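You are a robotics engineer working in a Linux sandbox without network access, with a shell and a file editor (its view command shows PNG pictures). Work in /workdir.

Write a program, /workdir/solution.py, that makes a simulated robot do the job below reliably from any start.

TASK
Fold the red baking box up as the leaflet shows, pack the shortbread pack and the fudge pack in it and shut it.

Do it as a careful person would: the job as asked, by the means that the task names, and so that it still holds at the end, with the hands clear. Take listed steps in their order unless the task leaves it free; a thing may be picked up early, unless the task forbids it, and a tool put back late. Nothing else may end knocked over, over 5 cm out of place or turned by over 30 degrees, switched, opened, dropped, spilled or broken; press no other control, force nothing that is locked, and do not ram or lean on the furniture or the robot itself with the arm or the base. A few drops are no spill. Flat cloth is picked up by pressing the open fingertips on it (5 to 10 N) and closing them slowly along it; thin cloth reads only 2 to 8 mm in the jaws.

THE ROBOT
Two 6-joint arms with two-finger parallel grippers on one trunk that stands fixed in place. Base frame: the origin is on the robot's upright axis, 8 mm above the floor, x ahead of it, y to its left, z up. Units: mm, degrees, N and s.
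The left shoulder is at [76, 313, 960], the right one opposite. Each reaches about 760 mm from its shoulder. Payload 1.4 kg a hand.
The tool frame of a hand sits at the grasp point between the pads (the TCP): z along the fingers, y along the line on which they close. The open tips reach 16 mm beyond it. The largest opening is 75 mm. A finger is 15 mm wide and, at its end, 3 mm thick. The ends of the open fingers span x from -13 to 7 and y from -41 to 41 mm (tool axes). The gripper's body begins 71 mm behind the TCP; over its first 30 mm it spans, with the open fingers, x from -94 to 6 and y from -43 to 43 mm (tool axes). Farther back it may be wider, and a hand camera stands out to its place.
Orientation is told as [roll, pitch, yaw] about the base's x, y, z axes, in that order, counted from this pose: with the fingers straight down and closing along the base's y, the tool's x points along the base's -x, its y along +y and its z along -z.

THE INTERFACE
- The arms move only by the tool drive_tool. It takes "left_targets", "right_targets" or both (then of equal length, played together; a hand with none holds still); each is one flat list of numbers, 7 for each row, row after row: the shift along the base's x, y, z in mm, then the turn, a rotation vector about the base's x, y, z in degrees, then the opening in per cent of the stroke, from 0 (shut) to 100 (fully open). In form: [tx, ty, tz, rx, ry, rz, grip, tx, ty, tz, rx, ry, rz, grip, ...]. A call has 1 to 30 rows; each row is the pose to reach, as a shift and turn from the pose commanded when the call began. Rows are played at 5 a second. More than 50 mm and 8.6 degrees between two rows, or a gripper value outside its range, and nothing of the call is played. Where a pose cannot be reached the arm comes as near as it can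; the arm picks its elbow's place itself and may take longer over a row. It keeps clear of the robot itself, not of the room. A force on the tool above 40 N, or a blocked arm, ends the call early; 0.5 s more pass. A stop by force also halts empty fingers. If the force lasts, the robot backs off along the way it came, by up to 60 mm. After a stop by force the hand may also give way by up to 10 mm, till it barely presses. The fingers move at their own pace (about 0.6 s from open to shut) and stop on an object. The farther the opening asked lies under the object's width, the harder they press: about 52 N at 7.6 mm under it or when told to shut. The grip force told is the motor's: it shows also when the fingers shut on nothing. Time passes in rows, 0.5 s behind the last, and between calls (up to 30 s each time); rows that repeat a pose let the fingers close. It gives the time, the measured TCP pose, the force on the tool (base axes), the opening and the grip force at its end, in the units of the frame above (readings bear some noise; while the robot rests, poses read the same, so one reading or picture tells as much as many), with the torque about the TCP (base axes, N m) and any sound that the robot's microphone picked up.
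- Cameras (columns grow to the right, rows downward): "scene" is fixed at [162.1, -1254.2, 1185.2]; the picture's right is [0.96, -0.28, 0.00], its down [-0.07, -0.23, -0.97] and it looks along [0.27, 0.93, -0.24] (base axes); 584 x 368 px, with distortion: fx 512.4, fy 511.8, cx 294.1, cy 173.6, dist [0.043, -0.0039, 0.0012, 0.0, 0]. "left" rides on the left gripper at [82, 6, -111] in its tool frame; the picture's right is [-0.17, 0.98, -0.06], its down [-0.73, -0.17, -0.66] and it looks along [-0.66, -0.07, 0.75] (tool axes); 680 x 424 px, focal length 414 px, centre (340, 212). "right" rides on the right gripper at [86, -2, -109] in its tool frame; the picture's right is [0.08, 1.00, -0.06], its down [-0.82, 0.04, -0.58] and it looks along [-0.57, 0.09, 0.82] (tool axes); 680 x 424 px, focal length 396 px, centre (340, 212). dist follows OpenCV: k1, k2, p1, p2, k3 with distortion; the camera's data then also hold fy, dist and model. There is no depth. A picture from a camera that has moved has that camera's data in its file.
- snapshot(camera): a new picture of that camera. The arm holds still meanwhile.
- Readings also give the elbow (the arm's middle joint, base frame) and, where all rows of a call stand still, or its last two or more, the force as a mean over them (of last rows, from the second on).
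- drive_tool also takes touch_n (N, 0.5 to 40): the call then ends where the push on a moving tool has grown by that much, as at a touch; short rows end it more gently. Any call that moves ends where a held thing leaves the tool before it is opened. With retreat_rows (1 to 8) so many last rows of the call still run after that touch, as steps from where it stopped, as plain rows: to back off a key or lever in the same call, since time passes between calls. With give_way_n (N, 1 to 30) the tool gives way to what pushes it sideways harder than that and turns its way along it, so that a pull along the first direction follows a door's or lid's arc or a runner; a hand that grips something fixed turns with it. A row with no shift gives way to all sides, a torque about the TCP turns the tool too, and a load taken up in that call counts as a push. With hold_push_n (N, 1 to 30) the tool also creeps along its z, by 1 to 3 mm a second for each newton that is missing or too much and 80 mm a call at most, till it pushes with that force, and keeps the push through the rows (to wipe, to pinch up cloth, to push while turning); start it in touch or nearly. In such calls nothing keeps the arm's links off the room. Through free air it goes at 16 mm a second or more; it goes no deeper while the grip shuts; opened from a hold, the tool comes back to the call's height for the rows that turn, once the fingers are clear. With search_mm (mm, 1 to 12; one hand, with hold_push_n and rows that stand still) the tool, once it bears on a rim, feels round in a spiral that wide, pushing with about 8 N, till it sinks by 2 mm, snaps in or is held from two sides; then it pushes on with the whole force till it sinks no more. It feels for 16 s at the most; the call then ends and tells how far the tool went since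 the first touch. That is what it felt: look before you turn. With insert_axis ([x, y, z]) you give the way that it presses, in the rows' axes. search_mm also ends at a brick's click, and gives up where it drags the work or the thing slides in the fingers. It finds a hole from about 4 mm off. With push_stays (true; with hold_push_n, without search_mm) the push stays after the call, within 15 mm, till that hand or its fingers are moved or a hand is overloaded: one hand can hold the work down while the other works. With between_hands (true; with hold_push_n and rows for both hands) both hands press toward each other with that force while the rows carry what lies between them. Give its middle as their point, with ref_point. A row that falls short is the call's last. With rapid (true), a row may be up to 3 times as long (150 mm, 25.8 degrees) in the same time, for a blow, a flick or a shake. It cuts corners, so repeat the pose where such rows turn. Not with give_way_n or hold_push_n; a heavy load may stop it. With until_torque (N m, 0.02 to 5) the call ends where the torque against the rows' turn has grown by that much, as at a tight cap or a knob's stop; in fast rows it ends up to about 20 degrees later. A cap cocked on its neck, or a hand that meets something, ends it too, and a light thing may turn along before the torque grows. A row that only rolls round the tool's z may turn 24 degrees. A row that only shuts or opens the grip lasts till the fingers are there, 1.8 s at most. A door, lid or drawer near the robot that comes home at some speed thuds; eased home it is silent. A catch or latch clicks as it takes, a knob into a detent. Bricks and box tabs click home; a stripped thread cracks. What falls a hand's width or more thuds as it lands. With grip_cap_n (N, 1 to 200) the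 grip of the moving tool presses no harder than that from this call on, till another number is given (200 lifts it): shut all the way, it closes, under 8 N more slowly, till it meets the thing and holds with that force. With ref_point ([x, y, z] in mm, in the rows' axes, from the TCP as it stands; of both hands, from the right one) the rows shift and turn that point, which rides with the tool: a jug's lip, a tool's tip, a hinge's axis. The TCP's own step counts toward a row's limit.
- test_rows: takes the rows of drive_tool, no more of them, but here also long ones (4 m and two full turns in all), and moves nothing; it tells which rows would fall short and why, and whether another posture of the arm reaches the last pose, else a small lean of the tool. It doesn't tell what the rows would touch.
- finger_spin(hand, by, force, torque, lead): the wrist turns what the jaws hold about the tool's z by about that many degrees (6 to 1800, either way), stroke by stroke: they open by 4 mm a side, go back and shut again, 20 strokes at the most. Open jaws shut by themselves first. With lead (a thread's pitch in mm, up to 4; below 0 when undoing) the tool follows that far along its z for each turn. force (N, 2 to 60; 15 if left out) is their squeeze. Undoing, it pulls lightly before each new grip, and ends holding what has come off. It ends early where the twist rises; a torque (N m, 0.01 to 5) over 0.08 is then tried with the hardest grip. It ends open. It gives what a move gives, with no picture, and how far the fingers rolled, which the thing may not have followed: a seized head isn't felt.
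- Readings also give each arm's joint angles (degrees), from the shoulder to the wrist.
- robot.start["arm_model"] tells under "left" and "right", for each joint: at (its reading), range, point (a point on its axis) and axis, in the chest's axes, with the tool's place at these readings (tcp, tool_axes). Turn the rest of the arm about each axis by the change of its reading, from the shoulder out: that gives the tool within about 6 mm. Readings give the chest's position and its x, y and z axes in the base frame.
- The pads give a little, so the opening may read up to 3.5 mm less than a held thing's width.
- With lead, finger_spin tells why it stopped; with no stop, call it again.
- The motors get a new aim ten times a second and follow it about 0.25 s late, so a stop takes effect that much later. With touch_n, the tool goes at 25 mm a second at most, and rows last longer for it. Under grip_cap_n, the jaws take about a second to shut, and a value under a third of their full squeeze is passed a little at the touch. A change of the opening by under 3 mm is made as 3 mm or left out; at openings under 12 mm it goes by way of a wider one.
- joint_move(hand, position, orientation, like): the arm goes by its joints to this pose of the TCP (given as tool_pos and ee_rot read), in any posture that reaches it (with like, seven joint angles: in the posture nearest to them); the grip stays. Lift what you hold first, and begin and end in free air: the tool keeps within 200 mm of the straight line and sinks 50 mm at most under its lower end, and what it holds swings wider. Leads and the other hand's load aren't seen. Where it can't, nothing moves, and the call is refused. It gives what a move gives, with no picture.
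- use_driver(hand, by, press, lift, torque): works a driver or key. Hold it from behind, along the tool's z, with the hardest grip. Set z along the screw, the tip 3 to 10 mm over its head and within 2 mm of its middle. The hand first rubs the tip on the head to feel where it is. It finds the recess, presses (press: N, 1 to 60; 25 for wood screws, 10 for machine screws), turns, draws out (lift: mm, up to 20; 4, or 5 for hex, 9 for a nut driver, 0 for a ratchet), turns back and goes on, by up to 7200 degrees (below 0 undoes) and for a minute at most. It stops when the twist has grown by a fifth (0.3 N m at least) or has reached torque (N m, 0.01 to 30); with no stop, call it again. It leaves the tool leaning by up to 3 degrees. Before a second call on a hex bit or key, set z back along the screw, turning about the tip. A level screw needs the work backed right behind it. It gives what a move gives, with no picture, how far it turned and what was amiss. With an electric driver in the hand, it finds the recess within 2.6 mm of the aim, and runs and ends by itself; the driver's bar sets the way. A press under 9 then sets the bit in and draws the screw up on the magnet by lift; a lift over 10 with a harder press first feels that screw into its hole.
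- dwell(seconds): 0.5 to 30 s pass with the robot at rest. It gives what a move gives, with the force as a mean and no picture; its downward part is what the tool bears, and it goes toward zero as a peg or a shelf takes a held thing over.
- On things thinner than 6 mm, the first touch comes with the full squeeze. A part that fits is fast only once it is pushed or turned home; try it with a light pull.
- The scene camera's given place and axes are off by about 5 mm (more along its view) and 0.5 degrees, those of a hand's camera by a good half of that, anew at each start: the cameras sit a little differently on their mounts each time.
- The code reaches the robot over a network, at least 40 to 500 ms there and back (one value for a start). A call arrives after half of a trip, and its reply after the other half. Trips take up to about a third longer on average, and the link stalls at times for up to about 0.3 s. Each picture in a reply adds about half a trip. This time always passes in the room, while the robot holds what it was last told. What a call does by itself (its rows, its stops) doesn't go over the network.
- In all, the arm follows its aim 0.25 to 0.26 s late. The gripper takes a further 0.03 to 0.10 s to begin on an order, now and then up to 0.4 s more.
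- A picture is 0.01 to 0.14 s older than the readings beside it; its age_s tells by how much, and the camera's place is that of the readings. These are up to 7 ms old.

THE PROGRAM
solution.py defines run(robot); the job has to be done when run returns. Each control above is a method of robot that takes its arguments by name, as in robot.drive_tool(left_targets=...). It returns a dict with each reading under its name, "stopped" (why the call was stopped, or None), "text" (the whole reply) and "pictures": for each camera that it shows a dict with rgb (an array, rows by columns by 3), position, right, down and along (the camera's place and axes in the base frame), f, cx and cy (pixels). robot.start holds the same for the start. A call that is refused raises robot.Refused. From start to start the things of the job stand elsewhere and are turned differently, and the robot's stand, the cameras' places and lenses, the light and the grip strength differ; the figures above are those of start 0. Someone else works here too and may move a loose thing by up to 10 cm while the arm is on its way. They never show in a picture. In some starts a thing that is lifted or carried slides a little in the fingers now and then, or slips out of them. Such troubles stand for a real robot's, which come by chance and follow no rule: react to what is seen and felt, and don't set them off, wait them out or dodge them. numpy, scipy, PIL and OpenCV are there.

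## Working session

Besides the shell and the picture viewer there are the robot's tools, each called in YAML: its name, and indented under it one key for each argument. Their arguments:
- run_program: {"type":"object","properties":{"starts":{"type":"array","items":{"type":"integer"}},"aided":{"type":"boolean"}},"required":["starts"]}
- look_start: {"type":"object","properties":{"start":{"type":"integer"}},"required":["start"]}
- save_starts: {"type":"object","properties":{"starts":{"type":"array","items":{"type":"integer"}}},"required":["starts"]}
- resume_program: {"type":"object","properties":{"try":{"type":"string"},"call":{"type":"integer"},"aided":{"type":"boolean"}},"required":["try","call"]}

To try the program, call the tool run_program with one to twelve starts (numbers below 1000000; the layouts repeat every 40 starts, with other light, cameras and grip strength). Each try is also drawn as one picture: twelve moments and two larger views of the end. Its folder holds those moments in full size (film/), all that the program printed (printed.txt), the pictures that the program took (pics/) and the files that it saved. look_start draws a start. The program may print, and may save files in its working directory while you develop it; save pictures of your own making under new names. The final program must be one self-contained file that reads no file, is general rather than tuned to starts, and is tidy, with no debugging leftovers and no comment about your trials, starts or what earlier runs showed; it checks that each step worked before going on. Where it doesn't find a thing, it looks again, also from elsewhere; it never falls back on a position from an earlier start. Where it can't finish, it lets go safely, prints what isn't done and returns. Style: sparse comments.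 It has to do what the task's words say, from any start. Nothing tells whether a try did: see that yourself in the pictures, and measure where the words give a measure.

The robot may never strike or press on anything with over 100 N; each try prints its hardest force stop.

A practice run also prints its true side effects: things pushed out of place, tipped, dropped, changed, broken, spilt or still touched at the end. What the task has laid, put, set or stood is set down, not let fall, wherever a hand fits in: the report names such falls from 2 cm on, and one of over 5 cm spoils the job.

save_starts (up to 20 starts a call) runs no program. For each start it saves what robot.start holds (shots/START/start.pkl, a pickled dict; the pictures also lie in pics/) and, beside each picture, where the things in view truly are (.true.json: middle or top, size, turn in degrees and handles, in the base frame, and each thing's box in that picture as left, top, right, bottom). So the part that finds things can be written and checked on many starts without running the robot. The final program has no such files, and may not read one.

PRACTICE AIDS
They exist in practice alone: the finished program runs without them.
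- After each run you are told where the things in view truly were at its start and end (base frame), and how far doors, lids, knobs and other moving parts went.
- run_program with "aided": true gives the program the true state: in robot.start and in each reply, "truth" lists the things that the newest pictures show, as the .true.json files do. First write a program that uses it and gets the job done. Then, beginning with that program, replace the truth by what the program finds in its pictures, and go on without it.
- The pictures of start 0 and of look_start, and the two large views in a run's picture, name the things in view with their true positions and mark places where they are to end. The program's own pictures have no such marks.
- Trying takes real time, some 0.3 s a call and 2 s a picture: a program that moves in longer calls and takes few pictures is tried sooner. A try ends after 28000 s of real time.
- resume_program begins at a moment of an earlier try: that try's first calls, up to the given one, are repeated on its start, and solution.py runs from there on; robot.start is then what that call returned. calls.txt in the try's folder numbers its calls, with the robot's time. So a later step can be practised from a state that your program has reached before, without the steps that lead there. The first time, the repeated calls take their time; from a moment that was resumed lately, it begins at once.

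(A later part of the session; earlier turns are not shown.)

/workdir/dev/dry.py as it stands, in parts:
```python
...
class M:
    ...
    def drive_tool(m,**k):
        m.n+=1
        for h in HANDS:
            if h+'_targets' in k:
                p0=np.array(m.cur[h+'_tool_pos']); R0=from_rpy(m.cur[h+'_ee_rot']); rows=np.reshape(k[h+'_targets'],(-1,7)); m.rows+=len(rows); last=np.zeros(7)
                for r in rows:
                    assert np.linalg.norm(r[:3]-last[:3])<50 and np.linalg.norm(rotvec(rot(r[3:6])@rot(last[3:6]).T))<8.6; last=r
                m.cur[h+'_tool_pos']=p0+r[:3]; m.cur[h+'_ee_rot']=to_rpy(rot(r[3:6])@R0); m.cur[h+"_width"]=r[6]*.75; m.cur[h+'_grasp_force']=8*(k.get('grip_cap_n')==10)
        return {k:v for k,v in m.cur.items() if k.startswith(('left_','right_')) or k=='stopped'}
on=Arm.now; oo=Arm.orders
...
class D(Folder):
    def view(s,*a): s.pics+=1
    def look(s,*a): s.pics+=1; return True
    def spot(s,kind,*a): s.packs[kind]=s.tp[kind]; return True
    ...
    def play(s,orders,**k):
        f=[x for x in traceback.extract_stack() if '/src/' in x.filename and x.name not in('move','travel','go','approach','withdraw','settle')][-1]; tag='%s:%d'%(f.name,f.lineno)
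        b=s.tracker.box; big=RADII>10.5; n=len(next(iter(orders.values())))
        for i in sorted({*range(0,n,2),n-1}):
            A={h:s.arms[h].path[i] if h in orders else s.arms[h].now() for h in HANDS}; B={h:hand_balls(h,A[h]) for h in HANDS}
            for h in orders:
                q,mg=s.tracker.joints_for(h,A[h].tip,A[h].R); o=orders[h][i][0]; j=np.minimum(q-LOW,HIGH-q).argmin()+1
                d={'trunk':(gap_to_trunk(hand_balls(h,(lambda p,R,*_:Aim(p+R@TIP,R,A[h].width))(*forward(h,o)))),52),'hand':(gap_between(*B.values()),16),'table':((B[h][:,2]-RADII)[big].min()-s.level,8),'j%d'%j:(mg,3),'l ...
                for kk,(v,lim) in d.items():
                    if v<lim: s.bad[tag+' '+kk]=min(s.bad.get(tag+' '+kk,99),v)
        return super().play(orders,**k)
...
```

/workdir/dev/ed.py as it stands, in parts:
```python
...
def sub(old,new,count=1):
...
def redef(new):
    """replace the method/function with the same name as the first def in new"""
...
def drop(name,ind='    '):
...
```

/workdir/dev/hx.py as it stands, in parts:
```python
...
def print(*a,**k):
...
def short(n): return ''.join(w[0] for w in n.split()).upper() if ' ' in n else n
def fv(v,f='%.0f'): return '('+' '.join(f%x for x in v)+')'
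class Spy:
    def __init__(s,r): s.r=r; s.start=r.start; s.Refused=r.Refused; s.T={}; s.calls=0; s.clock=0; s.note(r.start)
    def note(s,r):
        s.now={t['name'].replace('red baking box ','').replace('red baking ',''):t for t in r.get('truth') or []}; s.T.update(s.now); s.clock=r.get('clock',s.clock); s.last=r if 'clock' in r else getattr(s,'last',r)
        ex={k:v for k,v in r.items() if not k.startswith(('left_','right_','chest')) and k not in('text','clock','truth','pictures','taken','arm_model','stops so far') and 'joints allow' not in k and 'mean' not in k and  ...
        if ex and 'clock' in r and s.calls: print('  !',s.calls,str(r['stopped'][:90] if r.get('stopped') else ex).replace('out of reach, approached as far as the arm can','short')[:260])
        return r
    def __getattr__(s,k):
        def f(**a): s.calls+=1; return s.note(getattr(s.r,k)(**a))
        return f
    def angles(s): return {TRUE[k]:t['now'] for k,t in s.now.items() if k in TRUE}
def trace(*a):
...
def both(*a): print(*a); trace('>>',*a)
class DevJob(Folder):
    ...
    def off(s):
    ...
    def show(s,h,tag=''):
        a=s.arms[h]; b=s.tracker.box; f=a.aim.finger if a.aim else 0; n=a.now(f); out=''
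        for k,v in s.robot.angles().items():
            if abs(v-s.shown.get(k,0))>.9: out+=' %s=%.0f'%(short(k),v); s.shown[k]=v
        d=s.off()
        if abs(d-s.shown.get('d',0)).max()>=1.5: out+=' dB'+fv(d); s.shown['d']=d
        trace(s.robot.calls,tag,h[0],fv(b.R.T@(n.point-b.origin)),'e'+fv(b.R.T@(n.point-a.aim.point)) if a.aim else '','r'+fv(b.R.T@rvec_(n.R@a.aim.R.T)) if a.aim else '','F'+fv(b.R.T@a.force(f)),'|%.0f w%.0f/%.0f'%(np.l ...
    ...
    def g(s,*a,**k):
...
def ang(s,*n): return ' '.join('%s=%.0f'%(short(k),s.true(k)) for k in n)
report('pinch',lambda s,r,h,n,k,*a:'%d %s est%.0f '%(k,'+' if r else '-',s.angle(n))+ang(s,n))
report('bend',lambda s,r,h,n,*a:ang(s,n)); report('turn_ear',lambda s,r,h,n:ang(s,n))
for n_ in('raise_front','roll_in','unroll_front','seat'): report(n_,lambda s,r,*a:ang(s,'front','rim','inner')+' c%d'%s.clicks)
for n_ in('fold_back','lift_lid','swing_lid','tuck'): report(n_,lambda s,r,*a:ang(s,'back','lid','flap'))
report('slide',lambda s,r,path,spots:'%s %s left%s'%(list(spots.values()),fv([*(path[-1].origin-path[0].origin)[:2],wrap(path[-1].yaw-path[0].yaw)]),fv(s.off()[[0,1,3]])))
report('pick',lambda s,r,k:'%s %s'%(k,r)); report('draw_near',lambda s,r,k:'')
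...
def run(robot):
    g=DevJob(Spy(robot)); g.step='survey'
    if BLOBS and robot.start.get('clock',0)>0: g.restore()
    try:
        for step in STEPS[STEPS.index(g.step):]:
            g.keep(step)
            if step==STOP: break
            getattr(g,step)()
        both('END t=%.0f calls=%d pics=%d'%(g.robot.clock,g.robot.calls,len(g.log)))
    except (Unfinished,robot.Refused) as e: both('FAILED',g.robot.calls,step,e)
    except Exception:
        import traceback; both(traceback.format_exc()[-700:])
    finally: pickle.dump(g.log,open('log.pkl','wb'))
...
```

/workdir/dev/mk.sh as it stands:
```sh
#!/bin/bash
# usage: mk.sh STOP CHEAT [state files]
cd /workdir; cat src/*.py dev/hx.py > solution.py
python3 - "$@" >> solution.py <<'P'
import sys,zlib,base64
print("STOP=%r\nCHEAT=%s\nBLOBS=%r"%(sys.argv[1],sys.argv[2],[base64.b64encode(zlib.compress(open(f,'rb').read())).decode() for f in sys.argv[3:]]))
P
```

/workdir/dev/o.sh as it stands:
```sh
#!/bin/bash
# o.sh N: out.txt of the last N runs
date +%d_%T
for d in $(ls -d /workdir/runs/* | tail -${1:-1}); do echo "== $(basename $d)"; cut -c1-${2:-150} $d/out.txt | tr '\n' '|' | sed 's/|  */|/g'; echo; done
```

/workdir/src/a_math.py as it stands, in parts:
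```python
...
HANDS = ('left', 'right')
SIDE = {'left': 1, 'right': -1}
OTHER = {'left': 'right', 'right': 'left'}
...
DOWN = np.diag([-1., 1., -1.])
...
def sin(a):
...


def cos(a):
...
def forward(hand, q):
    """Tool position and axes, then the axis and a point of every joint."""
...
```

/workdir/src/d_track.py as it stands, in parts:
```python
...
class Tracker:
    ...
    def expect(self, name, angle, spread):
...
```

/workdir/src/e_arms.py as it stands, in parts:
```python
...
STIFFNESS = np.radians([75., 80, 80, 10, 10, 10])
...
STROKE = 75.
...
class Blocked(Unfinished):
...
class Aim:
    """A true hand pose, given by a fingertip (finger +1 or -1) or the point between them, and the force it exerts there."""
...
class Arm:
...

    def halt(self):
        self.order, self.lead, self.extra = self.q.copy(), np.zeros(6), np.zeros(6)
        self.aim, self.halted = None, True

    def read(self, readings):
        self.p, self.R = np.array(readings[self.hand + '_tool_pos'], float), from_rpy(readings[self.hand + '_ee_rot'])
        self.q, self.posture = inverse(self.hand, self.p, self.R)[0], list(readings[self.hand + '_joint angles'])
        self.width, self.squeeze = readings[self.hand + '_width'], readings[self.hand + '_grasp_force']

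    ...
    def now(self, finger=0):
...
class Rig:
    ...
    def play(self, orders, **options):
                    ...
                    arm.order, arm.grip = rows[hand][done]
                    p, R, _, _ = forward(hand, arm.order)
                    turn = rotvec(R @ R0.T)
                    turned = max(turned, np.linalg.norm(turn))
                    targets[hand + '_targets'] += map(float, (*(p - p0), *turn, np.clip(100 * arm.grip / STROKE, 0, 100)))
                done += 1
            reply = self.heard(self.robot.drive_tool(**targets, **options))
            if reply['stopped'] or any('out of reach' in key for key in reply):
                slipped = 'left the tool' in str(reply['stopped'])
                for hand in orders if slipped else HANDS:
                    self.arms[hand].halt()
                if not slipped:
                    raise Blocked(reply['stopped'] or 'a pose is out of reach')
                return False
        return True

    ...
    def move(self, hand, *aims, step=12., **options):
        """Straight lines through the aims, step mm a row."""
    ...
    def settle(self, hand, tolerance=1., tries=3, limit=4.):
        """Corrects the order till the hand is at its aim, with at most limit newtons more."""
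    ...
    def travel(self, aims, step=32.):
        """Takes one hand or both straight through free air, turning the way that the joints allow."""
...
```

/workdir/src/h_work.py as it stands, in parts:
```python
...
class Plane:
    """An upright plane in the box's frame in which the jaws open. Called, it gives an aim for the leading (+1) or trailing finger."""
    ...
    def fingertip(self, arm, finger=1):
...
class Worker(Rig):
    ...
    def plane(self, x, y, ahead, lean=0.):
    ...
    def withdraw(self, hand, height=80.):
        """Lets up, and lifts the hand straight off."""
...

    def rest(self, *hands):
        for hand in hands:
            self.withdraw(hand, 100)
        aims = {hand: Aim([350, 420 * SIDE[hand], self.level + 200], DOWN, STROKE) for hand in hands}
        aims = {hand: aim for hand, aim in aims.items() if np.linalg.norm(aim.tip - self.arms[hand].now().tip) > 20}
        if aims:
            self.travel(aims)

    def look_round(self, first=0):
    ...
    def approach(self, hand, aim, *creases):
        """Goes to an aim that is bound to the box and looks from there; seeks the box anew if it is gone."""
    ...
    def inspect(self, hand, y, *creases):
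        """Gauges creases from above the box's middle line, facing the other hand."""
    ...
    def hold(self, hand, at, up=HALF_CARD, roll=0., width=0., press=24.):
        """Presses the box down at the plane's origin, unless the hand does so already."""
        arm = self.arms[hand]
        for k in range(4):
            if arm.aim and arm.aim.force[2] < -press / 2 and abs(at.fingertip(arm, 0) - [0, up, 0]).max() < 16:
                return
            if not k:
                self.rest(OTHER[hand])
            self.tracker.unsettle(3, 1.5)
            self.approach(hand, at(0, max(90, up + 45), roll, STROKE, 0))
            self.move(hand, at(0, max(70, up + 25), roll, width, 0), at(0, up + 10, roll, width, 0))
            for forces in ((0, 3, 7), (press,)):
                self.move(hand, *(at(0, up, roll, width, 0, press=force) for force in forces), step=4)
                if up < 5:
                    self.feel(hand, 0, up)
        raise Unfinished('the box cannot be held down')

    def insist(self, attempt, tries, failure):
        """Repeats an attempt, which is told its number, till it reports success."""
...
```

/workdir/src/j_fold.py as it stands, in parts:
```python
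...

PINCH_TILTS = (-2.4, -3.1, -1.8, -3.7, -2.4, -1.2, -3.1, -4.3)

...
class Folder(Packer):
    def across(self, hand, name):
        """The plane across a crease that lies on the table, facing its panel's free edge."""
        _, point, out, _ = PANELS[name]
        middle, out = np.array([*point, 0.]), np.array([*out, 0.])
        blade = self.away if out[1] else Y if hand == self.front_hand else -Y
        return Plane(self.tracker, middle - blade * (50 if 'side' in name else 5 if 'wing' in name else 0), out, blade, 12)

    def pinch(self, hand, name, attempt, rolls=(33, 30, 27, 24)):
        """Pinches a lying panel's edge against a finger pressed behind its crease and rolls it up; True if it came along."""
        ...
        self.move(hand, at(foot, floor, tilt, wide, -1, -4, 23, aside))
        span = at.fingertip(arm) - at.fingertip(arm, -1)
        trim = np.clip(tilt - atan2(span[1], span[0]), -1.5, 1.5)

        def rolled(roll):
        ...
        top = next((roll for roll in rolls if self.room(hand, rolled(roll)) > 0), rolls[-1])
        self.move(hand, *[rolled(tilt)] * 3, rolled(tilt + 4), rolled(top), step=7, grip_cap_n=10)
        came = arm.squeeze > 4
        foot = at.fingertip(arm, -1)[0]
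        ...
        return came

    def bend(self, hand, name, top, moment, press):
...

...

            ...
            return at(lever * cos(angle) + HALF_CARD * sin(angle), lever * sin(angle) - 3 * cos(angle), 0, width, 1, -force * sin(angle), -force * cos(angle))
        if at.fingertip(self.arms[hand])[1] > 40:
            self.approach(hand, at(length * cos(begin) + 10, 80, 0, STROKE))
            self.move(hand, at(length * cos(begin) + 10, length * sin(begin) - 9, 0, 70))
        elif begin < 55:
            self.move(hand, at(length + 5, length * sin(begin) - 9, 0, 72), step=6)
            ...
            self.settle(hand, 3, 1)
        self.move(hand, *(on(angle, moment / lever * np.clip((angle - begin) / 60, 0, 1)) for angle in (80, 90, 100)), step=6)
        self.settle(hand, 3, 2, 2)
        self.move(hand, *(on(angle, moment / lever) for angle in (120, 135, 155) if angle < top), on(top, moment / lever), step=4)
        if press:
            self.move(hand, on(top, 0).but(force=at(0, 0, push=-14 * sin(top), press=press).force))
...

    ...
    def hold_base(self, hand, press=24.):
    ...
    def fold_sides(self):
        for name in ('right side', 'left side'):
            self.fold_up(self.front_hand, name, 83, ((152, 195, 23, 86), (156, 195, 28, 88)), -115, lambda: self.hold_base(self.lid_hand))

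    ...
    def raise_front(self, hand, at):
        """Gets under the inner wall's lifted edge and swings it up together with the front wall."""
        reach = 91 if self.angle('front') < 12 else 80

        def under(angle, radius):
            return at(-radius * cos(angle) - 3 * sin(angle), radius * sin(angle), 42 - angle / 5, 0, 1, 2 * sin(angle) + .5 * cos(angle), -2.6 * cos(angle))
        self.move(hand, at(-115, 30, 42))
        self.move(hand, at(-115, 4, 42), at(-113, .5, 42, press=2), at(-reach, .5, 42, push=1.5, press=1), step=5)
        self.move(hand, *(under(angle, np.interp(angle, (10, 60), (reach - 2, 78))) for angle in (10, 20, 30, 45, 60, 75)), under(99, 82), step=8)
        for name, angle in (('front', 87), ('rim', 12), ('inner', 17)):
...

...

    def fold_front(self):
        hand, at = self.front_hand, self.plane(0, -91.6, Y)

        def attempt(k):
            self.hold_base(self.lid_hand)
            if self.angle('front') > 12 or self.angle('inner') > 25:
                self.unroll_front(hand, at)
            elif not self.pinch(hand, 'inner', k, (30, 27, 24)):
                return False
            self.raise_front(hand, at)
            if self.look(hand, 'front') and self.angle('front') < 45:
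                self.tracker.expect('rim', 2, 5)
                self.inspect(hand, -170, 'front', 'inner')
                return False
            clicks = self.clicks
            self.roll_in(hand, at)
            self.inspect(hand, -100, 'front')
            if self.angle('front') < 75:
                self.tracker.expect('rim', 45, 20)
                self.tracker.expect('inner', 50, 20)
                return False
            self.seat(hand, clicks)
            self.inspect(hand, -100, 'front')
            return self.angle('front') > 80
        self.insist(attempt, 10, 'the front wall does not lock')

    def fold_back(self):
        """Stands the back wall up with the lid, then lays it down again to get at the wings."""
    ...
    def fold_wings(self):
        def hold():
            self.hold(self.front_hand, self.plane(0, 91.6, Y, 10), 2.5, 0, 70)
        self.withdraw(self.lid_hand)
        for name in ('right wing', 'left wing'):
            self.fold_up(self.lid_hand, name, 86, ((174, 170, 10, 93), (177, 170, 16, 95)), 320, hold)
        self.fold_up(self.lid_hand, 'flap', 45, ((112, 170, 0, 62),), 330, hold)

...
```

```bash
cd /workdir && cat > dev/t.py <<'E'
exec(open('/workdir/dev/ed.py').read())
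sub('''                slipped = 'left the tool' in str(reply['stopped'])
                for hand in orders if slipped else HANDS:
                    self.arms[hand].halt()
                if not slipped:
                    raise Blocked(reply['stopped'] or 'a pose is out of reach')
                return False
''','''                waiting = {hand: arm.aim for hand, arm in self.arms.items() if hand not in orders and arm.aim}
                for hand in HANDS if reply['stopped'] else orders:
                    self.arms[hand].halt()
                if 'left the tool' not in str(reply['stopped']):
                    raise Blocked(reply['stopped'] or 'a pose is out of reach')
                for hand, aim in waiting.items():
                    self.move(hand, aim)
                return False
''')
redef('''
    def halt(self):
        """Takes the joint order from the motors' torques, after a call that was cut short."""
        p, _, axes, points = forward(self.hand, self.q)
        self.order = self.q - (np.cross(axes, p - points) @ self.wrench[:3] / 1000 + axes @ self.wrench[3:]) / STIFFNESS
        self.lead, self.extra, self.aim, self.halted = np.zeros(6), np.zeros(6), None, True
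''')
sub('''        self.width, self.squeeze = readings''','''        self.wrench = np.r_[readings[self.hand + '_contact_force'], readings[self.hand + '_wrist_torque']]
        self.width, self.squeeze = readings''')
sub("PINCH_TILTS = (-2.4, -3.1, -1.8, -3.7, -2.4, -1.2, -3.1, -4.3)","PINCH_TILTS = (-1.7, -1.1, -2.3, -1.7, -2.9, -.5, -2., -3.6)")
sub("step=7, grip_cap_n=10)","step=7, grip_cap_n=13)")
sub("(50 if 'side' in name else 5 if 'wing' in name else 0)","(50 if 'side' in name else 28 if 'wing' in name else 0)")
sub("self.plane(0, 91.6, Y, 10), 2.5, 0, 70)","self.plane(0, 80, Y, 10), 2.5, 0, 70)")
sub('''        self.move(hand, *(on(angle, moment / lever * np.clip((angle - begin) / 60, 0, 1)) for angle in (80, 90, 100)), step=6)
        self.settle(hand, 3, 2, 2)
        self.move(hand, *(on(angle, moment / lever) for angle in (120, 135, 155) if angle < top), on(top, moment / lever), step=4)
''','''        for angles in ((80, 90, 102), (112, 122), (135,)):
            if angles[0] <= top:
                self.move(hand, *(on(min(angle, top), moment / lever * np.clip((angle - begin) / 60, 0, 1)) for angle in angles), step=5)
                self.settle(hand, 3, 3)
        if top > 135:
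            self.move(hand, on(min(top, 155), moment / lever), on(top, moment / lever), step=4)
''')
sub("((152, 195, 23, 86), (156, 195, 28, 88))","((153, 195, 25, 86), (156, 195, 28, 88))")
sub("((174, 170, 10, 93), (177, 170, 16, 95))","((174, 190, 10, 93), (177, 190, 16, 95))")
sub("((112, 170, 0, 62),)","((112, 185, 0, 62),)")
drop('unroll_front')
redef('''
    def roll_in(self, hand, at, again):
        """Rolls the rim and the inner wall over the ears, while the trailing finger backs the front wall."""
        def over(angle, radius=34., roll=22):
            ahead = radius * sin(angle) - 3 * cos(angle)
            return at(ahead + 2.6, 48 + radius * cos(angle), roll, ahead + .7 * roll, 1, 5 * cos(angle + 15), 5 * sin(angle + 15))
        if again:
            self.approach(hand, at(-42, 75, 35, 60, -1))
            self.move(hand, at(-42, 30, 35, 55, -1), at(-25, 30, 35, 55, -1, 1), at(-2, 30, 35, 52, -1, 5.5), step=6)
        else:
            self.move(hand, over(30, 31), over(45, 31), over(60, 31), over(75, 32), step=4)
        self.move(hand, over(90), over(105), over(120), over(135, roll=10), step=4)
        self.move(hand, at(25.6, 20, 0, 29, 1, -1, 5), step=4)
        self.move(hand, *[at(19.6, 18, 0, 19, press=4)] * 2, grip_cap_n=15)
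        self.move(hand, at(25.6, 9, 0, 28, press=3), step=4)
        for cap in (20, 30, 40, 200):
            if self.arms[hand].width > 12:
                self.move(hand, *[at(4, 8)] * 3, step=30, grip_cap_n=cap)
        # The tabs find their slots only under a light squeeze, with the inner finger drawing them down.
        for cap in (25, 15, 9):
            self.move(hand, *[at(4, 7, -6, press=8)] * 3, grip_cap_n=cap)
        self.move(hand, at(21.6, 16, 0, 36), at(21.6, 66, 0, 36), grip_cap_n=200)
        for name, angle in (('front', 90), ('rim', 80), ('inner', 100), ('left side', 89), ('right side', 89)):
            self.tracker.expect(name, angle, 6)
''')
redef('''
    def seat(self, hand):
        """Presses on the rim till both tabs have clicked home."""
        at = Plane(self.tracker, -87 * Y, X, Y)
        self.approach(hand, at(0, 85, 0, STROKE, 0))
        for x in (0, 48, -48):
            self.move(hand, at(x, 64))
            self.move(hand, *(at(x, 50, press=press) for press in (0, 3, 22)), step=4)
            self.move(hand, at(x, 50), at(x, 64), step=6)
            if self.clicks != 1:
                break
        return self.clicks >= 2
''')
redef('''
    def fold_front(self):
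        hand, at = self.front_hand, self.plane(0, -91.6, Y)

        def roll(k):
            self.hold_base(self.lid_hand)
            if self.angle('front') < 30 and not self.pinch(hand, 'inner', k, (30, 27, 24)):
                return False
            self.raise_front(hand, at)
            if self.look(hand, 'front') and self.angle('front') < 45:
                self.tracker.expect('rim', 2, 5)
                self.inspect(hand, -170, 'front', 'inner')
                return False
            self.roll_in(hand, at, False)
            return True

        def lock(k):
            self.hold_base(self.lid_hand)
            if k:
                self.roll_in(hand, at, True)
            return self.seat(hand)
        self.clicks = 0
        self.insist(roll, 14, 'the front wall cannot be raised')
        self.insist(lock, 6, 'the front wall does not lock')
        for name in ('front', 'rim', 'inner'):
            self.tracker.expect(name, 89.5, 1)
''')
sub('''        self.move(hand, at(-115, 30, 42))
''','''        if at.fingertip(self.arms[hand])[1] > 40:
            self.approach(hand, at(-115, 110, 42, STROKE))
        self.move(hand, at(-115, 30, 42))
''')
sub("        reach = 91 if self.angle('front') < 12 else 80\n\n","")
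sub("at(-reach, .5, 42","at(-91, .5, 42"); sub("(reach - 2, 78)","(89, 78)")
sub("for n_ in('raise_front','roll_in','unroll_front','seat')","for n_ in('raise_front','roll_in','seat')")
sub("""        if ex and 'clock' in r and s.calls: print('  !',s.calls,str(r['stopped'][:90] if r.get('stopped') else ex).replace('out of reach, approached as far as the arm can','short')[:260])
""","""        if ex and 'clock' in r and s.calls:
            import re
            print('!',s.calls,re.sub(r"hand out of reach, approached as far as the arm can|[{}'\\"]|row \\d+|the |; short.*",'',str(r.get('stopped') or ex))[:70]); trace('>>',r.get('stopped') or ex)
            s.bangs+=1
            if s.bangs>7: raise RuntimeError('too many stops')
""")
sub("s.calls=0; s.clock=0;","s.calls=s.bangs=0; s.clock=0;")
sub("""        d=s.off()
        if abs""","""        import copy; c=copy.copy(a); c.halt(); d=forward(h,c.order)[0]-forward(h,a.order)[0]
        if np.linalg.norm(d)>12: out+=' o'+fv(d)
        d=s.off()
        if abs""")
sub("both(traceback.format_exc()[-700:])","both(traceback.format_exc()[-60 if g.robot.bangs>7 else -400:])")
sub("'%d %s est%.0f '%(k,'+' if r else '-',s.angle(n))+ang(s,n))","'%d%s'%(k,'+' if r else '-')+ang(s,n))")
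sub("'%s %s left%s'%(list(spots.values()),fv(","'%s%s'%(fv(")
E
python3 dev/t.py; sed -i "s/(k.get('grip_cap_n')==10)/(k.get('grip_cap_n') in (10,13))/; s/    def look(s,\*a): s.pics+=1; return True/    def look(s,*a): s.pics+=1; s.clicks+=1; return True/" dev/dry.py;  export OMP_NUM_THREADS=1; sed -i "s/gap_between(\*B.values()),16)/gap_between(*B.values()),45)/" dev/dry.py; python3 dev/dry.py fold "[(150,0)]" 2>&1 | grep -v leaf | tr '\n' ' ' | sed 's/150.0://g' | cut -c1-1500; bash dev/mk.sh none 1
```

```text
150/0 (222, 1861, 48) pinch:28 hand 44  pinch:32 hand 43  pinch:34 hand 42  pinch:38 hand 42  pinch:46 hand 42  pinch:49 hand 42  bend:70 hand 43  bend:72 hand 43  turn_ear:132 hand 41  turn_ear:133 hand 39  turn_ear:134 hand 39  turn_ear:129 trunk 51  rest:73 hand 21  rest:77 hand 18  seat:192 hand 42  seat:193 hand 42  tuck:304 hand 29  tuck:305 hand 34  
```

```bash
cd /workdir && cat > dev/t.py <<'E'
exec(open('/workdir/dev/ed.py').read())
redef('''
    def rest(self, *hands):
        for hand in sorted(hands, key=lambda hand: -self.arms[hand].p[2]):
            aim = Aim([350, 420 * SIDE[hand], self.level + 200], DOWN, STROKE)
            if np.linalg.norm(aim.tip - self.arms[hand].now().tip) > 20:
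                self.withdraw(hand, 100)
                self.travel({hand: aim})
''')
sub('''            if not k:
                self.rest(OTHER[hand])
''','''            if not k:
                self.rest(*HANDS)
''')
E
python3 dev/t.py; export OMP_NUM_THREADS=1; python3 dev/dry.py fold "[(150,0)]" 2>&1 | grep -E "rest|tuck" | tr '\n' ' '; bash dev/mk.sh none 1
```

```text
tuck:304 hand 150/0:29  tuck:305 hand 150/0:34  
```

run_program:
  starts: [42,43,46,51]
  aided: true

```text
start 42: the program ran to its end; ended at 921 s after 482 calls; force stops 0; side effects: baking box roll is still touched; picture: runs/072_start42/film.png
truly, at the start (base frame, mm): red baking box middle [414.0, -124.0, 745.0], turned -31.0 degrees; shortbread pack middle [388.0, 254.0, 753.0], turned -111.0 degrees; red baking box inside top [414.0, -122.0, 746.0], turned -31.0 degrees; fudge pack middle [435.0, -493.0, 753.0], turned 148.0 degrees; red baking box left back ear middle [377.0, 32.0, 745.0], turned to 0.0 degrees (shut 90.0, open 0.0); red baking box left side middle [318.0, -67.0, 745.0], turned to 0.0 degrees (shut 90.0, open 0.0); red baking box left lid wing middle [444.0, 125.0, 745.0], turned to 0.0 degrees (shut 90.0, open 0.0); red baking box back wall middle [473.0, -24.0, 745.0], turned to -0.0 degrees (shut 90.0, open 0.0); red baking box left front ear middle [259.0, -169.0, 745.0], turned to -0.0 degrees (shut 90.0, open 0.0); red baking box lid middle [529.0, 71.0, 745.0], turned to 0.0 degrees (shut 90.0, open 0.0); red baking box front wall middle [355.0, -223.0, 745.0], turned to -0.0 degrees (shut 90.0, open 0.0); red baking box inner wall middle [327.0, -270.0, 745.0], turned to 0.0 degrees (shut 90.0, open 0.0); red baking box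 wall top middle [341.0, -247.0, 745.0], turned to -0.0 degrees (shut 90.0, open 0.0); red baking box right back ear middle [567.0, -81.0, 745.0], turned to 0.0 degrees (shut 90.0, open 0.0); red baking box right side middle [509.0, -180.0, 745.0], turned to 0.0 degrees (shut 90.0, open 0.0); red baking box lid flap middle [583.0, 162.0, 745.0], turned to 0.0 degrees (shut 90.0, open 0.0)
truly, at the end (base frame, mm): red baking box middle [382.0, -31.0, 745.0], turned -4.0 degrees; shortbread pack middle [383.0, 10.0, 756.0], turned 176.0 degrees; red baking box inside top [382.0, -30.0, 746.0], turned -4.0 degrees; fudge pack middle [377.0, -59.0, 756.0], turned 176.0 degrees; red baking box wall top middle [376.0, -120.0, 793.0], turned to 90.1 degrees (shut 90.0, open 0.0); red baking box front wall middle [375.0, -123.0, 769.0], turned to 89.4 degrees (shut 90.0, open 0.0); red baking box inner wall middle [376.0, -116.0, 769.0], turned to 89.0 degrees (shut 90.0, open 0.0); red baking box right front ear middle [433.0, -123.0, 769.0], turned to 89.6 degrees (shut 90.0, open 0.0); red baking box lid flap middle [404.0, 288.0, 779.0], turned to 60.8 degrees (shut 90.0, open 0.0); red baking box left side middle [295.0, -25.0, 769.0], turned to 90.1 degrees (shut 90.0, open 0.0); red baking box right side middle [468.0, -37.0, 769.0], turned to 89.2 degrees (shut 90.0, open 0.0); red baking box left back ear middle [328.0, 61.0, 769.0], turned to 90.2 degrees (shut 90.0, open 0.0); red baking box right back ear middle [448.0, 53.0, 769.0], turned to 89.7 degrees (shut 90.0, open 0.0); red baking box lid middle [397.0, 194.0, 755.0], turned to -1.3 degrees (shut 90.0, open 0.0); red baking box left lid wing middle [315.0, 202.0, 774.0], turned to 87.2 degrees (shut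 90.0, open 0.0); red baking box right lid wing middle [477.0, 190.0, 774.0], turned to 95.6 degrees (shut 90.0, open 0.0)
truly, parts that move: red baking box left back ear turns from 90 (shut) to 0 (open) degrees: 0 at the start, -78.9 to 171.4 on the way, 90.2 at the end; red baking box left side turns from 90 (shut) to 0 (open) degrees: 0 at the start, 0 to 161.4 on the way, 90.1 at the end; red baking box left lid wing turns from 90 (shut) to 0 (open) degrees: 0 at the start, 0 to 167.4 on the way, 87.2 at the end; red baking box back wall turns from 90 (shut) to 0 (open) degrees: -0 at the start, -0 to 90.5 on the way, 0.3 at the end; red baking box left front ear turns from 90 (shut) to 0 (open) degrees: -0 at the start, -78.9 to 168.9 on the way, 89.6 at the end; red baking box lid turns from 90 (shut) to 0 (open) degrees: 0 at the start, -2.4 to 13.3 on the way, -1.3 at the end; red baking box front wall turns from 90 (shut) to 0 (open) degrees: -0 at the start, -0.1 to 90.5 on the way, 89.4 at the end; red baking box inner wall turns from 90 (shut) to 0 (open) degrees: 0 at the start, 0 to 109.2 on the way, 89 at the end

start 43: the program ran to its end; ended at 893 s after 552 calls; force stops 0; side effects: none; picture: runs/072_start43/film.png
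truly, at the start (base frame, mm): red baking box middle [457.0, 3.0, 742.0], turned 158.0 degrees; shortbread pack middle [310.0, 280.0, 751.0], turned -104.0 degrees; red baking box inside top [457.0, 2.0, 744.0], turned 158.0 degrees; fudge pack middle [486.0, -479.0, 751.0], turned -43.0 degrees; red baking box lid middle [374.0, -207.0, 742.0], turned to 0.0 degrees (shut 90.0, open 0.0); red baking box right lid wing middle [279.0, -173.0, 742.0], turned to 0.0 degrees (shut 90.0, open 0.0); red baking box lid flap middle [335.0, -305.0, 742.0], turned to 0.0 degrees (shut 90.0, open 0.0); red baking box back wall middle [415.0, -104.0, 742.0], turned to -0.0 degrees (shut 90.0, open 0.0); red baking box left lid wing middle [466.0, -247.0, 742.0], turned to 0.0 degrees (shut 90.0, open 0.0); red baking box right back ear middle [312.0, -63.0, 742.0], turned to 0.0 degrees (shut 90.0, open 0.0); red baking box left back ear middle [517.0, -144.0, 742.0], turned to 0.0 degrees (shut 90.0, open 0.0); red baking box right side middle [354.0, 44.0, 742.0], turned to 0.0 degrees (shut 90.0, open 0.0); red baking box right front ear middle [398.0, 153.0, 742.0], turned to -0.0 degrees (shut 90.0, open 0.0); red baking box left side middle [560.0, -37.0, 742.0], turned to 0.0 degrees (shut 90.0, open 0.0); red baking box front wall middle [500.0, 111.0, 742.0], turned to -0.0 degrees (shut 90.0, open 0.0); red baking box wall top middle [510.0, 136.0, 742.0], turned to -0.0 degrees (shut 90.0, open 0.0)
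truly, at the end (base frame, mm): red baking box wall top middle [410.0, 119.0, 790.0], turned to 89.5 degrees (shut 90.0, open 0.0); red baking box front wall middle [410.0, 122.0, 766.0], turned to 89.4 degrees (shut 90.0, open 0.0); red baking box lid flap middle [409.0, 111.0, 764.0], turned to 85.1 degrees (shut 90.0, open 0.0); red baking box back wall middle [381.0, -60.0, 766.0], turned to 87.5 degrees (shut 90.0, open 0.0); red baking box right side middle [310.0, 46.0, 766.0], turned to 89.6 degrees (shut 90.0, open 0.0); red baking box right lid wing middle [314.0, 40.0, 768.0], turned to 91.0 degrees (shut 90.0, open 0.0); red baking box lid middle [394.0, 25.0, 787.0], turned to 94.6 degrees (shut 90.0, open 0.0)
truly, parts that move: red baking box lid turns from 90 (shut) to 0 (open) degrees: 0 at the start, -0.9 to 94.6 on the way, 94.6 at the end; red baking box right lid wing turns from 90 (shut) to 0 (open) degrees: 0 at the start, 0 to 172 on the way, 91 at the end; red baking box lid flap turns from 90 (shut) to 0 (open) degrees: 0 at the start, 0 to 110.7 on the way, 85.1 at the end; red baking box back wall turns from 90 (shut) to 0 (open) degrees: -0 at the start, -0 to 90.5 on the way, 87.5 at the end; red baking box left lid wing turns from 90 (shut) to 0 (open) degrees: 0 at the start, 0 to 172 on the way, 91 at the end; red baking box right back ear turns from 90 (shut) to 0 (open) degrees: 0 at the start, -71.4 to 172 on the way, 89.5 at the end; red baking box left back ear turns from 90 (shut) to 0 (open) degrees: 0 at the start, -42.6 to 169.2 on the way, 89.4 at the end; red baking box right side turns from 90 (shut) to 0 (open) degrees: 0 at the start, 0 to 160.3 on the way, 89.6 at the end

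start 46: the program ran to its end; ended at 624 s after 370 calls; force stops 0; side effects: baking box is still touched; baking box back is still touched; picture: runs/072_start46/film.png
truly, at the start (base frame, mm): red baking box middle [479.0, -143.0, 748.0], turned 2.0 degrees; shortbread pack middle [467.0, -453.0, 757.0], turned -160.0 degrees; red baking box inside top [479.0, -141.0, 750.0], turned 2.0 degrees; fudge pack middle [431.0, 252.0, 757.0], turned 3.0 degrees; red baking box left front ear middle [372.0, -264.0, 748.0], turned to -0.0 degrees (shut 90.0, open 0.0); red baking box inner wall middle [484.0, -313.0, 748.0], turned to 0.0 degrees (shut 90.0, open 0.0); red baking box wall top middle [484.0, -286.0, 748.0], turned to -0.0 degrees (shut 90.0, open 0.0); red baking box front wall middle [483.0, -259.0, 748.0], turned to -0.0 degrees (shut 90.0, open 0.0); red baking box left side middle [369.0, -146.0, 748.0], turned to 0.0 degrees (shut 90.0, open 0.0); red baking box right front ear middle [593.0, -257.0, 748.0], turned to -0.0 degrees (shut 90.0, open 0.0); red baking box lid flap middle [469.0, 189.0, 748.0], turned to 0.0 degrees (shut 90.0, open 0.0); red baking box left back ear middle [365.0, -31.0, 748.0], turned to 0.0 degrees (shut 90.0, open 0.0); red baking box right side middle [590.0, -140.0, 748.0], turned to 0.0 degrees (shut 90.0, open 0.0); red baking box left lid wing middle [372.0, 83.0, 748.0], turned to 0.0 degrees (shut 90.0, open 0.0); red baking box back wall middle [476.0, -27.0, 748.0], turned to -0.0 degrees (shut 90.0, open 0.0); red baking box lid middle [472.0, 83.0, 748.0], turned to 0.0 degrees (shut 90.0, open 0.0)
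truly, at the end (base frame, mm): red baking box middle [395.0, -33.0, 748.0], turned 0.0 degrees; shortbread pack middle [467.0, -453.0, 757.0], turned -160.0 degrees; red baking box inside top [395.0, -31.0, 750.0], turned 0.0 degrees; fudge pack middle [430.0, 402.0, 757.0], turned 0.0 degrees; red baking box back wall middle [395.0, 83.0, 748.0], turned to -0.0 degrees (shut 90.0, open 0.0); red baking box left back ear middle [336.0, 56.0, 773.0], turned to 90.3 degrees (shut 90.0, open 0.0); red baking box right back ear middle [455.0, 55.0, 773.0], turned to 90.2 degrees (shut 90.0, open 0.0); red baking box right lid wing middle [490.0, 197.0, 762.0], turned to 46.7 degrees (shut 90.0, open 0.0); red baking box left side middle [308.0, -32.0, 773.0], turned to 89.2 degrees (shut 90.0, open 0.0); red baking box right side middle [482.0, -33.0, 773.0], turned to 89.2 degrees (shut 90.0, open 0.0); red baking box lid flap middle [396.0, 297.0, 759.0], turned to 31.9 degrees (shut 90.0, open 0.0); red baking box lid middle [396.0, 194.0, 748.0], turned to 0.0 degrees (shut 90.0, open 0.0); red baking box inner wall middle [395.0, -117.0, 773.0], turned to 89.2 degrees (shut 90.0, open 0.0); red baking box wall top middle [395.0, -121.0, 796.0], turned to 89.9 degrees (shut 90.0, open 0.0); red baking box front wall middle [395.0, -124.0, 773.0], turned to 89.4 degrees (shut 90.0, open 0.0); red baking box left lid wing middle [295.0, 197.0, 748.0], turned to 0.1 degrees (shut 90.0, open 0.0)
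truly, parts that move: red baking box left front ear turns from 90 (shut) to 0 (open) degrees: -0 at the start, -50.9 to 170.8 on the way, 89.6 at the end; red baking box inner wall turns from 90 (shut) to 0 (open) degrees: 0 at the start, 0 to 107.3 on the way, 89.2 at the end; red baking box wall top turns from 90 (shut) to 0 (open) degrees: -0 at the start, -0 to 97.5 on the way, 89.9 at the end; red baking box front wall turns from 90 (shut) to 0 (open) degrees: -0 at the start, -0.1 to 90.5 on the way, 89.4 at the end; red baking box left side turns from 90 (shut) to 0 (open) degrees: 0 at the start, 0 to 154.1 on the way, 89.2 at the end; red baking box right front ear turns from 90 (shut) to 0 (open) degrees: -0 at the start, -38.4 to 171.9 on the way, 89.6 at the end; red baking box lid flap turns from 90 (shut) to 0 (open) degrees: 0 at the start, 0 to 68.9 on the way, 31.9 at the end; red baking box left back ear turns from 90 (shut) to 0 (open) degrees: 0 at the start, -50.8 to 172 on the way, 90.3 at the end

start 51: the program ran to its end; ended at 675 s after 342 calls; force stops 0; side effects: baking box is still touched; picture: runs/072_start51/film.png
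truly, at the start (base frame, mm): red baking box middle [349.0, -44.0, 743.0], turned 1.0 degrees; shortbread pack middle [352.0, -476.0, 751.0], turned 47.0 degrees; red baking box inside top [349.0, -42.0, 744.0], turned 1.0 degrees; fudge pack middle [570.0, 185.0, 751.0], turned 167.0 degrees; red baking box inner wall middle [352.0, -214.0, 743.0], turned to 0.0 degrees (shut 90.0, open 0.0); red baking box wall top middle [351.0, -187.0, 743.0], turned to -0.0 degrees (shut 90.0, open 0.0); red baking box front wall middle [351.0, -160.0, 743.0], turned to -0.0 degrees (shut 90.0, open 0.0); red baking box left front ear middle [241.0, -163.0, 743.0], turned to -0.0 degrees (shut 90.0, open 0.0); red baking box lid flap middle [343.0, 288.0, 743.0], turned to 0.0 degrees (shut 90.0, open 0.0); red baking box right front ear middle [462.0, -160.0, 743.0], turned to -0.0 degrees (shut 90.0, open 0.0); red baking box left side middle [238.0, -46.0, 743.0], turned to 0.0 degrees (shut 90.0, open 0.0); red baking box right side middle [460.0, -42.0, 743.0], turned to 0.0 degrees (shut 90.0, open 0.0); red baking box left lid wing middle [244.0, 184.0, 743.0], turned to 0.0 degrees (shut 90.0, open 0.0); red baking box lid middle [345.0, 182.0, 743.0], turned to 0.0 degrees (shut 90.0, open 0.0); leaflet middle [650.0, -171.0, 874.0], turned -89.0 degrees; red baking box right lid wing middle [446.0, 187.0, 743.0], turned to 0.0 degrees (shut 90.0, open 0.0)
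truly, at the end (base frame, mm): red baking box middle [376.0, -30.0, 743.0], turned 0.0 degrees; shortbread pack middle [352.0, -476.0, 751.0], turned 47.0 degrees; red baking box inside top [376.0, -28.0, 744.0], turned 0.0 degrees; fudge pack middle [407.0, 401.0, 751.0], turned 180.0 degrees; red baking box lid flap middle [376.0, 293.0, 760.0], turned to 58.8 degrees (shut 90.0, open 0.0); red baking box inner wall middle [375.0, -115.0, 767.0], turned to 89.3 degrees (shut 90.0, open 0.0); red baking box front wall middle [375.0, -122.0, 767.0], turned to 89.4 degrees (shut 90.0, open 0.0); red baking box wall top middle [375.0, -118.0, 791.0], turned to 89.9 degrees (shut 90.0, open 0.0); red baking box left side middle [289.0, -30.0, 767.0], turned to 89.8 degrees (shut 90.0, open 0.0); red baking box lid middle [376.0, 196.0, 743.0], turned to -0.0 degrees (shut 90.0, open 0.0); red baking box right side middle [462.0, -30.0, 767.0], turned to 89.2 degrees (shut 90.0, open 0.0); red baking box left back ear middle [316.0, 57.0, 767.0], turned to 91.9 degrees (shut 90.0, open 0.0); red baking box left lid wing middle [275.0, 200.0, 743.0], turned to 0.1 degrees (shut 90.0, open 0.0); red baking box right back ear middle [436.0, 58.0, 767.0], turned to 91.4 degrees (shut 90.0, open 0.0); red baking box right lid wing middle [477.0, 199.0, 743.0], turned to 0.1 degrees (shut 90.0, open 0.0); red baking box back wall middle [376.0, 86.0, 743.0], turned to 0.0 degrees (shut 90.0, open 0.0)
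truly, parts that move: red baking box inner wall turns from 90 (shut) to 0 (open) degrees: 0 at the start, 0 to 107.9 on the way, 89.3 at the end; red baking box wall top turns from 90 (shut) to 0 (open) degrees: -0 at the start, -0 to 97.5 on the way, 89.9 at the end; red baking box front wall turns from 90 (shut) to 0 (open) degrees: -0 at the start, -0.1 to 90.5 on the way, 89.4 at the end; red baking box left front ear turns from 90 (shut) to 0 (open) degrees: -0 at the start, -78.1 to 172 on the way, 89.6 at the end; red baking box lid flap turns from 90 (shut) to 0 (open) degrees: 0 at the start, 0 to 105 on the way, 58.8 at the end; red baking box right front ear turns from 90 (shut) to 0 (open) degrees: -0 at the start, -46.2 to 172 on the way, 89.6 at the end; red baking box left side turns from 90 (shut) to 0 (open) degrees: 0 at the start, 0 to 161.2 on the way, 89.8 at the end; red baking box right side turns from 90 (shut) to 0 (open) degrees: 0 at the start, 0 to 152.2 on the way, 89.2 at the end
```

```bash
cd /workdir && bash dev/o.sh 4 110
```

```text
04_17:39:38
== 072_start42
0 survey edge 236 -7 box (414 -122 746 -31) off(1 -2 -1 -0)|14 pick shortbread ('left', (1, 0, 0, 0))|33 slide (-34 92 31)(10 -13 -11)|47 slide (-11 12 11)(2 0 -5)|62 slide (-4 -3 5)(-0 -1 -4)|80 pinch 0-RS=8|90 pinch 1+RS=25|97 bend RS=80|110 bend RS=85|126 pinch 0-LS=10|137 pinch 1+LS=28|145 bend LS=84|155 bend LS=90|177 turn_ear RBE=90|186 turn_ear LBE=90|205 turn_ear RFE=89|214 turn_ear LFE=89|224 pinch 0+inner=9|234 raise_front front=88 rim=10 inner=17 c0|238 roll_in front=90 rim=78 inner=101 c0|! 256 heard: click, click|250 seat front=89 rim=90 inner=89 c2|267 pinch 0-flap=8|277 pinch 1+flap=32|257 fold_back back=31 lid=-0 flap=32|301 pinch 0-RW=7|312 pinch 1+RW=31|321 bend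 RW=73|336 bend RW=96|353 pinch 0-LW=2|362 pinch 1+LW=28|370 bend LW=87|385 bend flap=61|407 pick fudge ('right', (-1, 0, 0, 0))|407 pack_in (-2 -28 11 0)|425 pick shortbread ('left', (1, 0, 0, 0))|425 pack_in (-2 41 11 0)|450 lift_lid back=0 lid=-1 flap=54|458 look#76 l lift:1647  (-3 -2 -0 -0) back=6/0|458 lift_lid back=0 lid=-1 flap=49|466 look#78 l lift:1647  (-2 -0 -0 -0) back=6/0|466 lift_lid back=0 lid=-1 flap=50|474 look#80 l lift:1647  (-2 -0 -0 -0) back=6/0|474 lift_lid back=0 lid=-1 flap=61|FAILED 482 shut the lid cannot be lifted|
== 072_start43
0 survey edge 248 3 box (457 5 744 158) off(-0 2 -2 -0)|14 pick shortbread ('left', (1, 0, 0, 0))|34 slide (-77 25 22)(-46 3 -11)|49 slide (-46 1 11)(-32 1 -8)|64 slide (-33 -1 8)(-21 1 -6)|79 slide (-22 -2 6)(-16 1 -5)|94 slide (-17 -1 5)(-11 1 -4)|113 pinch 0+RS=20|125 bend RS=80|141 bend RS=87|154 pinch 0+LS=21|165 bend LS=79|180 bend LS=85|204 turn_ear RBE=90|213 turn_ear LBE=88|232 turn_ear RFE=88|241 turn_ear LFE=90|251 pinch 0+inner=5|263 raise_front front=88 rim=15 inner=12 c0|267 roll_in front=90 rim=79 inner=100 c0|! 284 heard: click, click|278 seat front=89 rim=90 inner=90 c2|295 pinch 0-flap=20|306 pinch 1+flap=34|285 fold_back back=30 lid=-0 flap=34|332 pinch 0-RW=9|343 pinch 1+RW=33|352 bend RW=54|369 bend RW=92|383 pinch 0-LW=3|392 pinch 1-LW=26|399 pinch 2+LW=41|406 bend LW=55|425 bend LW=59|445 bend LW=91|458 bend flap=57|475 pick shortbread ('left', (1, 0, 0, 0))|475 pack_in (-2 -29 12 179)|493 pick fudge ('right', (-1, 0, 0, 0))|493 pack_in (2 42 12 0)|517 lift_lid back=7 lid=-1 flap=51|525 swing_lid back=90 lid=60 flap=52|531 tuck back=88 lid=95 flap=85|549 look#89 l inspect:995  (-1 -1 -2 0) lid=85/95|END t=893 calls=552 pics=90|
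== 072_start46
0 survey edge 218 -2 box (466 -144 752 2) off(13 0 -4 0)|14 pick fudge ('left', (1, 0, 0, 0))|33 slide (-87 114 -2)(27 -23 -0)|47 slide (-15 25 -0)(15 -4 -0)|64 pinch 0-RS=7|74 pinch 1+RS=25|83 bend RS=78|95 bend RS=85|109 pinch 0+LS=20|118 bend LS=79|133 bend LS=87|154 turn_ear RBE=90|163 turn_ear LBE=90|182 turn_ear RFE=90|191 turn_ear LFE=89|201 pinch 0+inner=7|213 raise_front front=86 rim=12 inner=15 c0|217 roll_in front=90 rim=79 inner=100 c0|! 234 heard: click, click|228 seat front=89 rim=90 inner=89 c2|245 pinch 0-flap=9|255 pinch 1+flap=32|235 fold_back back=30 lid=-0 flap=32|281 pinch 0-RW=3|293 pinch 1-RW=24|300 pinch 2-RW=47|309 look#55 l pinch:1353 LOST (9 -1 -3 -0) RW=2/47|307 pinch 3-RW=47|314 look#57 l pinch:1353 LOST (9 -0 -2 -0) RW=-0/47|310 pinch 4-RW=47|319 look#59 l pinch:1353 LOST (9 1 -2 -0) RW=1/47|315 pinch 5-RW=47|324 look#61 l pinch:1353 LOST (9 0 -2 -0) RW=1/47|320 pinch 6-RW=47|329 look#63 l pinch:1353 LOST (8 -0 -2 -0) RW=1/47|325 pinch 7-RW=47|334 look#65 l pinch:1353 LOST (9 2 -2 -0) RW=1/47|330 pinch 8-RW=47|339 look#67 l pinch:1353 LOST (9 2 -2 -0) RW=1/47|335 pinch 9-RW=47|344 look#69 l pinch:1353 LOST (10 2 -2 -0) RW=2/47|340 pinch 10-RW=47|349 look#71 l pinch:1353 LOST (9 2 -3 -0) RW=2/47|345 pinch 11-RW=47|354 look#73 l pinch:1353 LOST (10 2 -3 -0) RW=2/47|350 pinch 12-RW=47|359 look#75 l pinch:1353 LOST (10 2 -3 -0) RW=2/47|355 pinch 13-RW=47|364 look#77 l pinch:1353 LOST (9 0 -3 -1) RW=2/47|360 pinch 14-RW=47|369 look#79 l pinch:1353 LOST (9 0 -3 -0) RW=2/47|365 pinch 15-RW=47|FAILED 370 fold_wings the right wing does not stand up|
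== 072_start51
0 survey edge 138 0 box (352 -47 744 1) off(-3 3 -1 0)|14 pick fudge ('left', (-1, 20, 0, 0))|33 slide (27 17 -1)(-9 -0 -0)|51 pinch 0-RS=5|61 pinch 1+RS=23|68 bend RS=80|80 bend RS=86|94 pinch 0+LS=20|105 bend LS=81|119 bend LS=89|141 turn_ear RBE=92|150 turn_ear LBE=92|169 turn_ear RFE=92|178 turn_ear LFE=92|188 pinch 0+inner=6|199 raise_front front=88 rim=14 inner=14 c0|! 215 heard: click, click|203 roll_in front=90 rim=79 inner=100 c2|215 seat front=89 rim=90 inner=89 c2|232 pinch 0-flap=23|242 pinch 1-flap=50|249 pinch 2-flap=53|256 pinch 3-flap=54|263 pinch 4-flap=55|271 pinch 5-flap=56|279 pinch 6-flap=56|288 pinch 7-flap=56|295 pinch 8-flap=57|303 pinch 9-flap=57|312 pinch 10-flap=57|320 pinch 11-flap=58|327 pinch 12-flap=58|334 pinch 13-flap=59|FAILED 342 fold_back the back wall cannot be raised|
```

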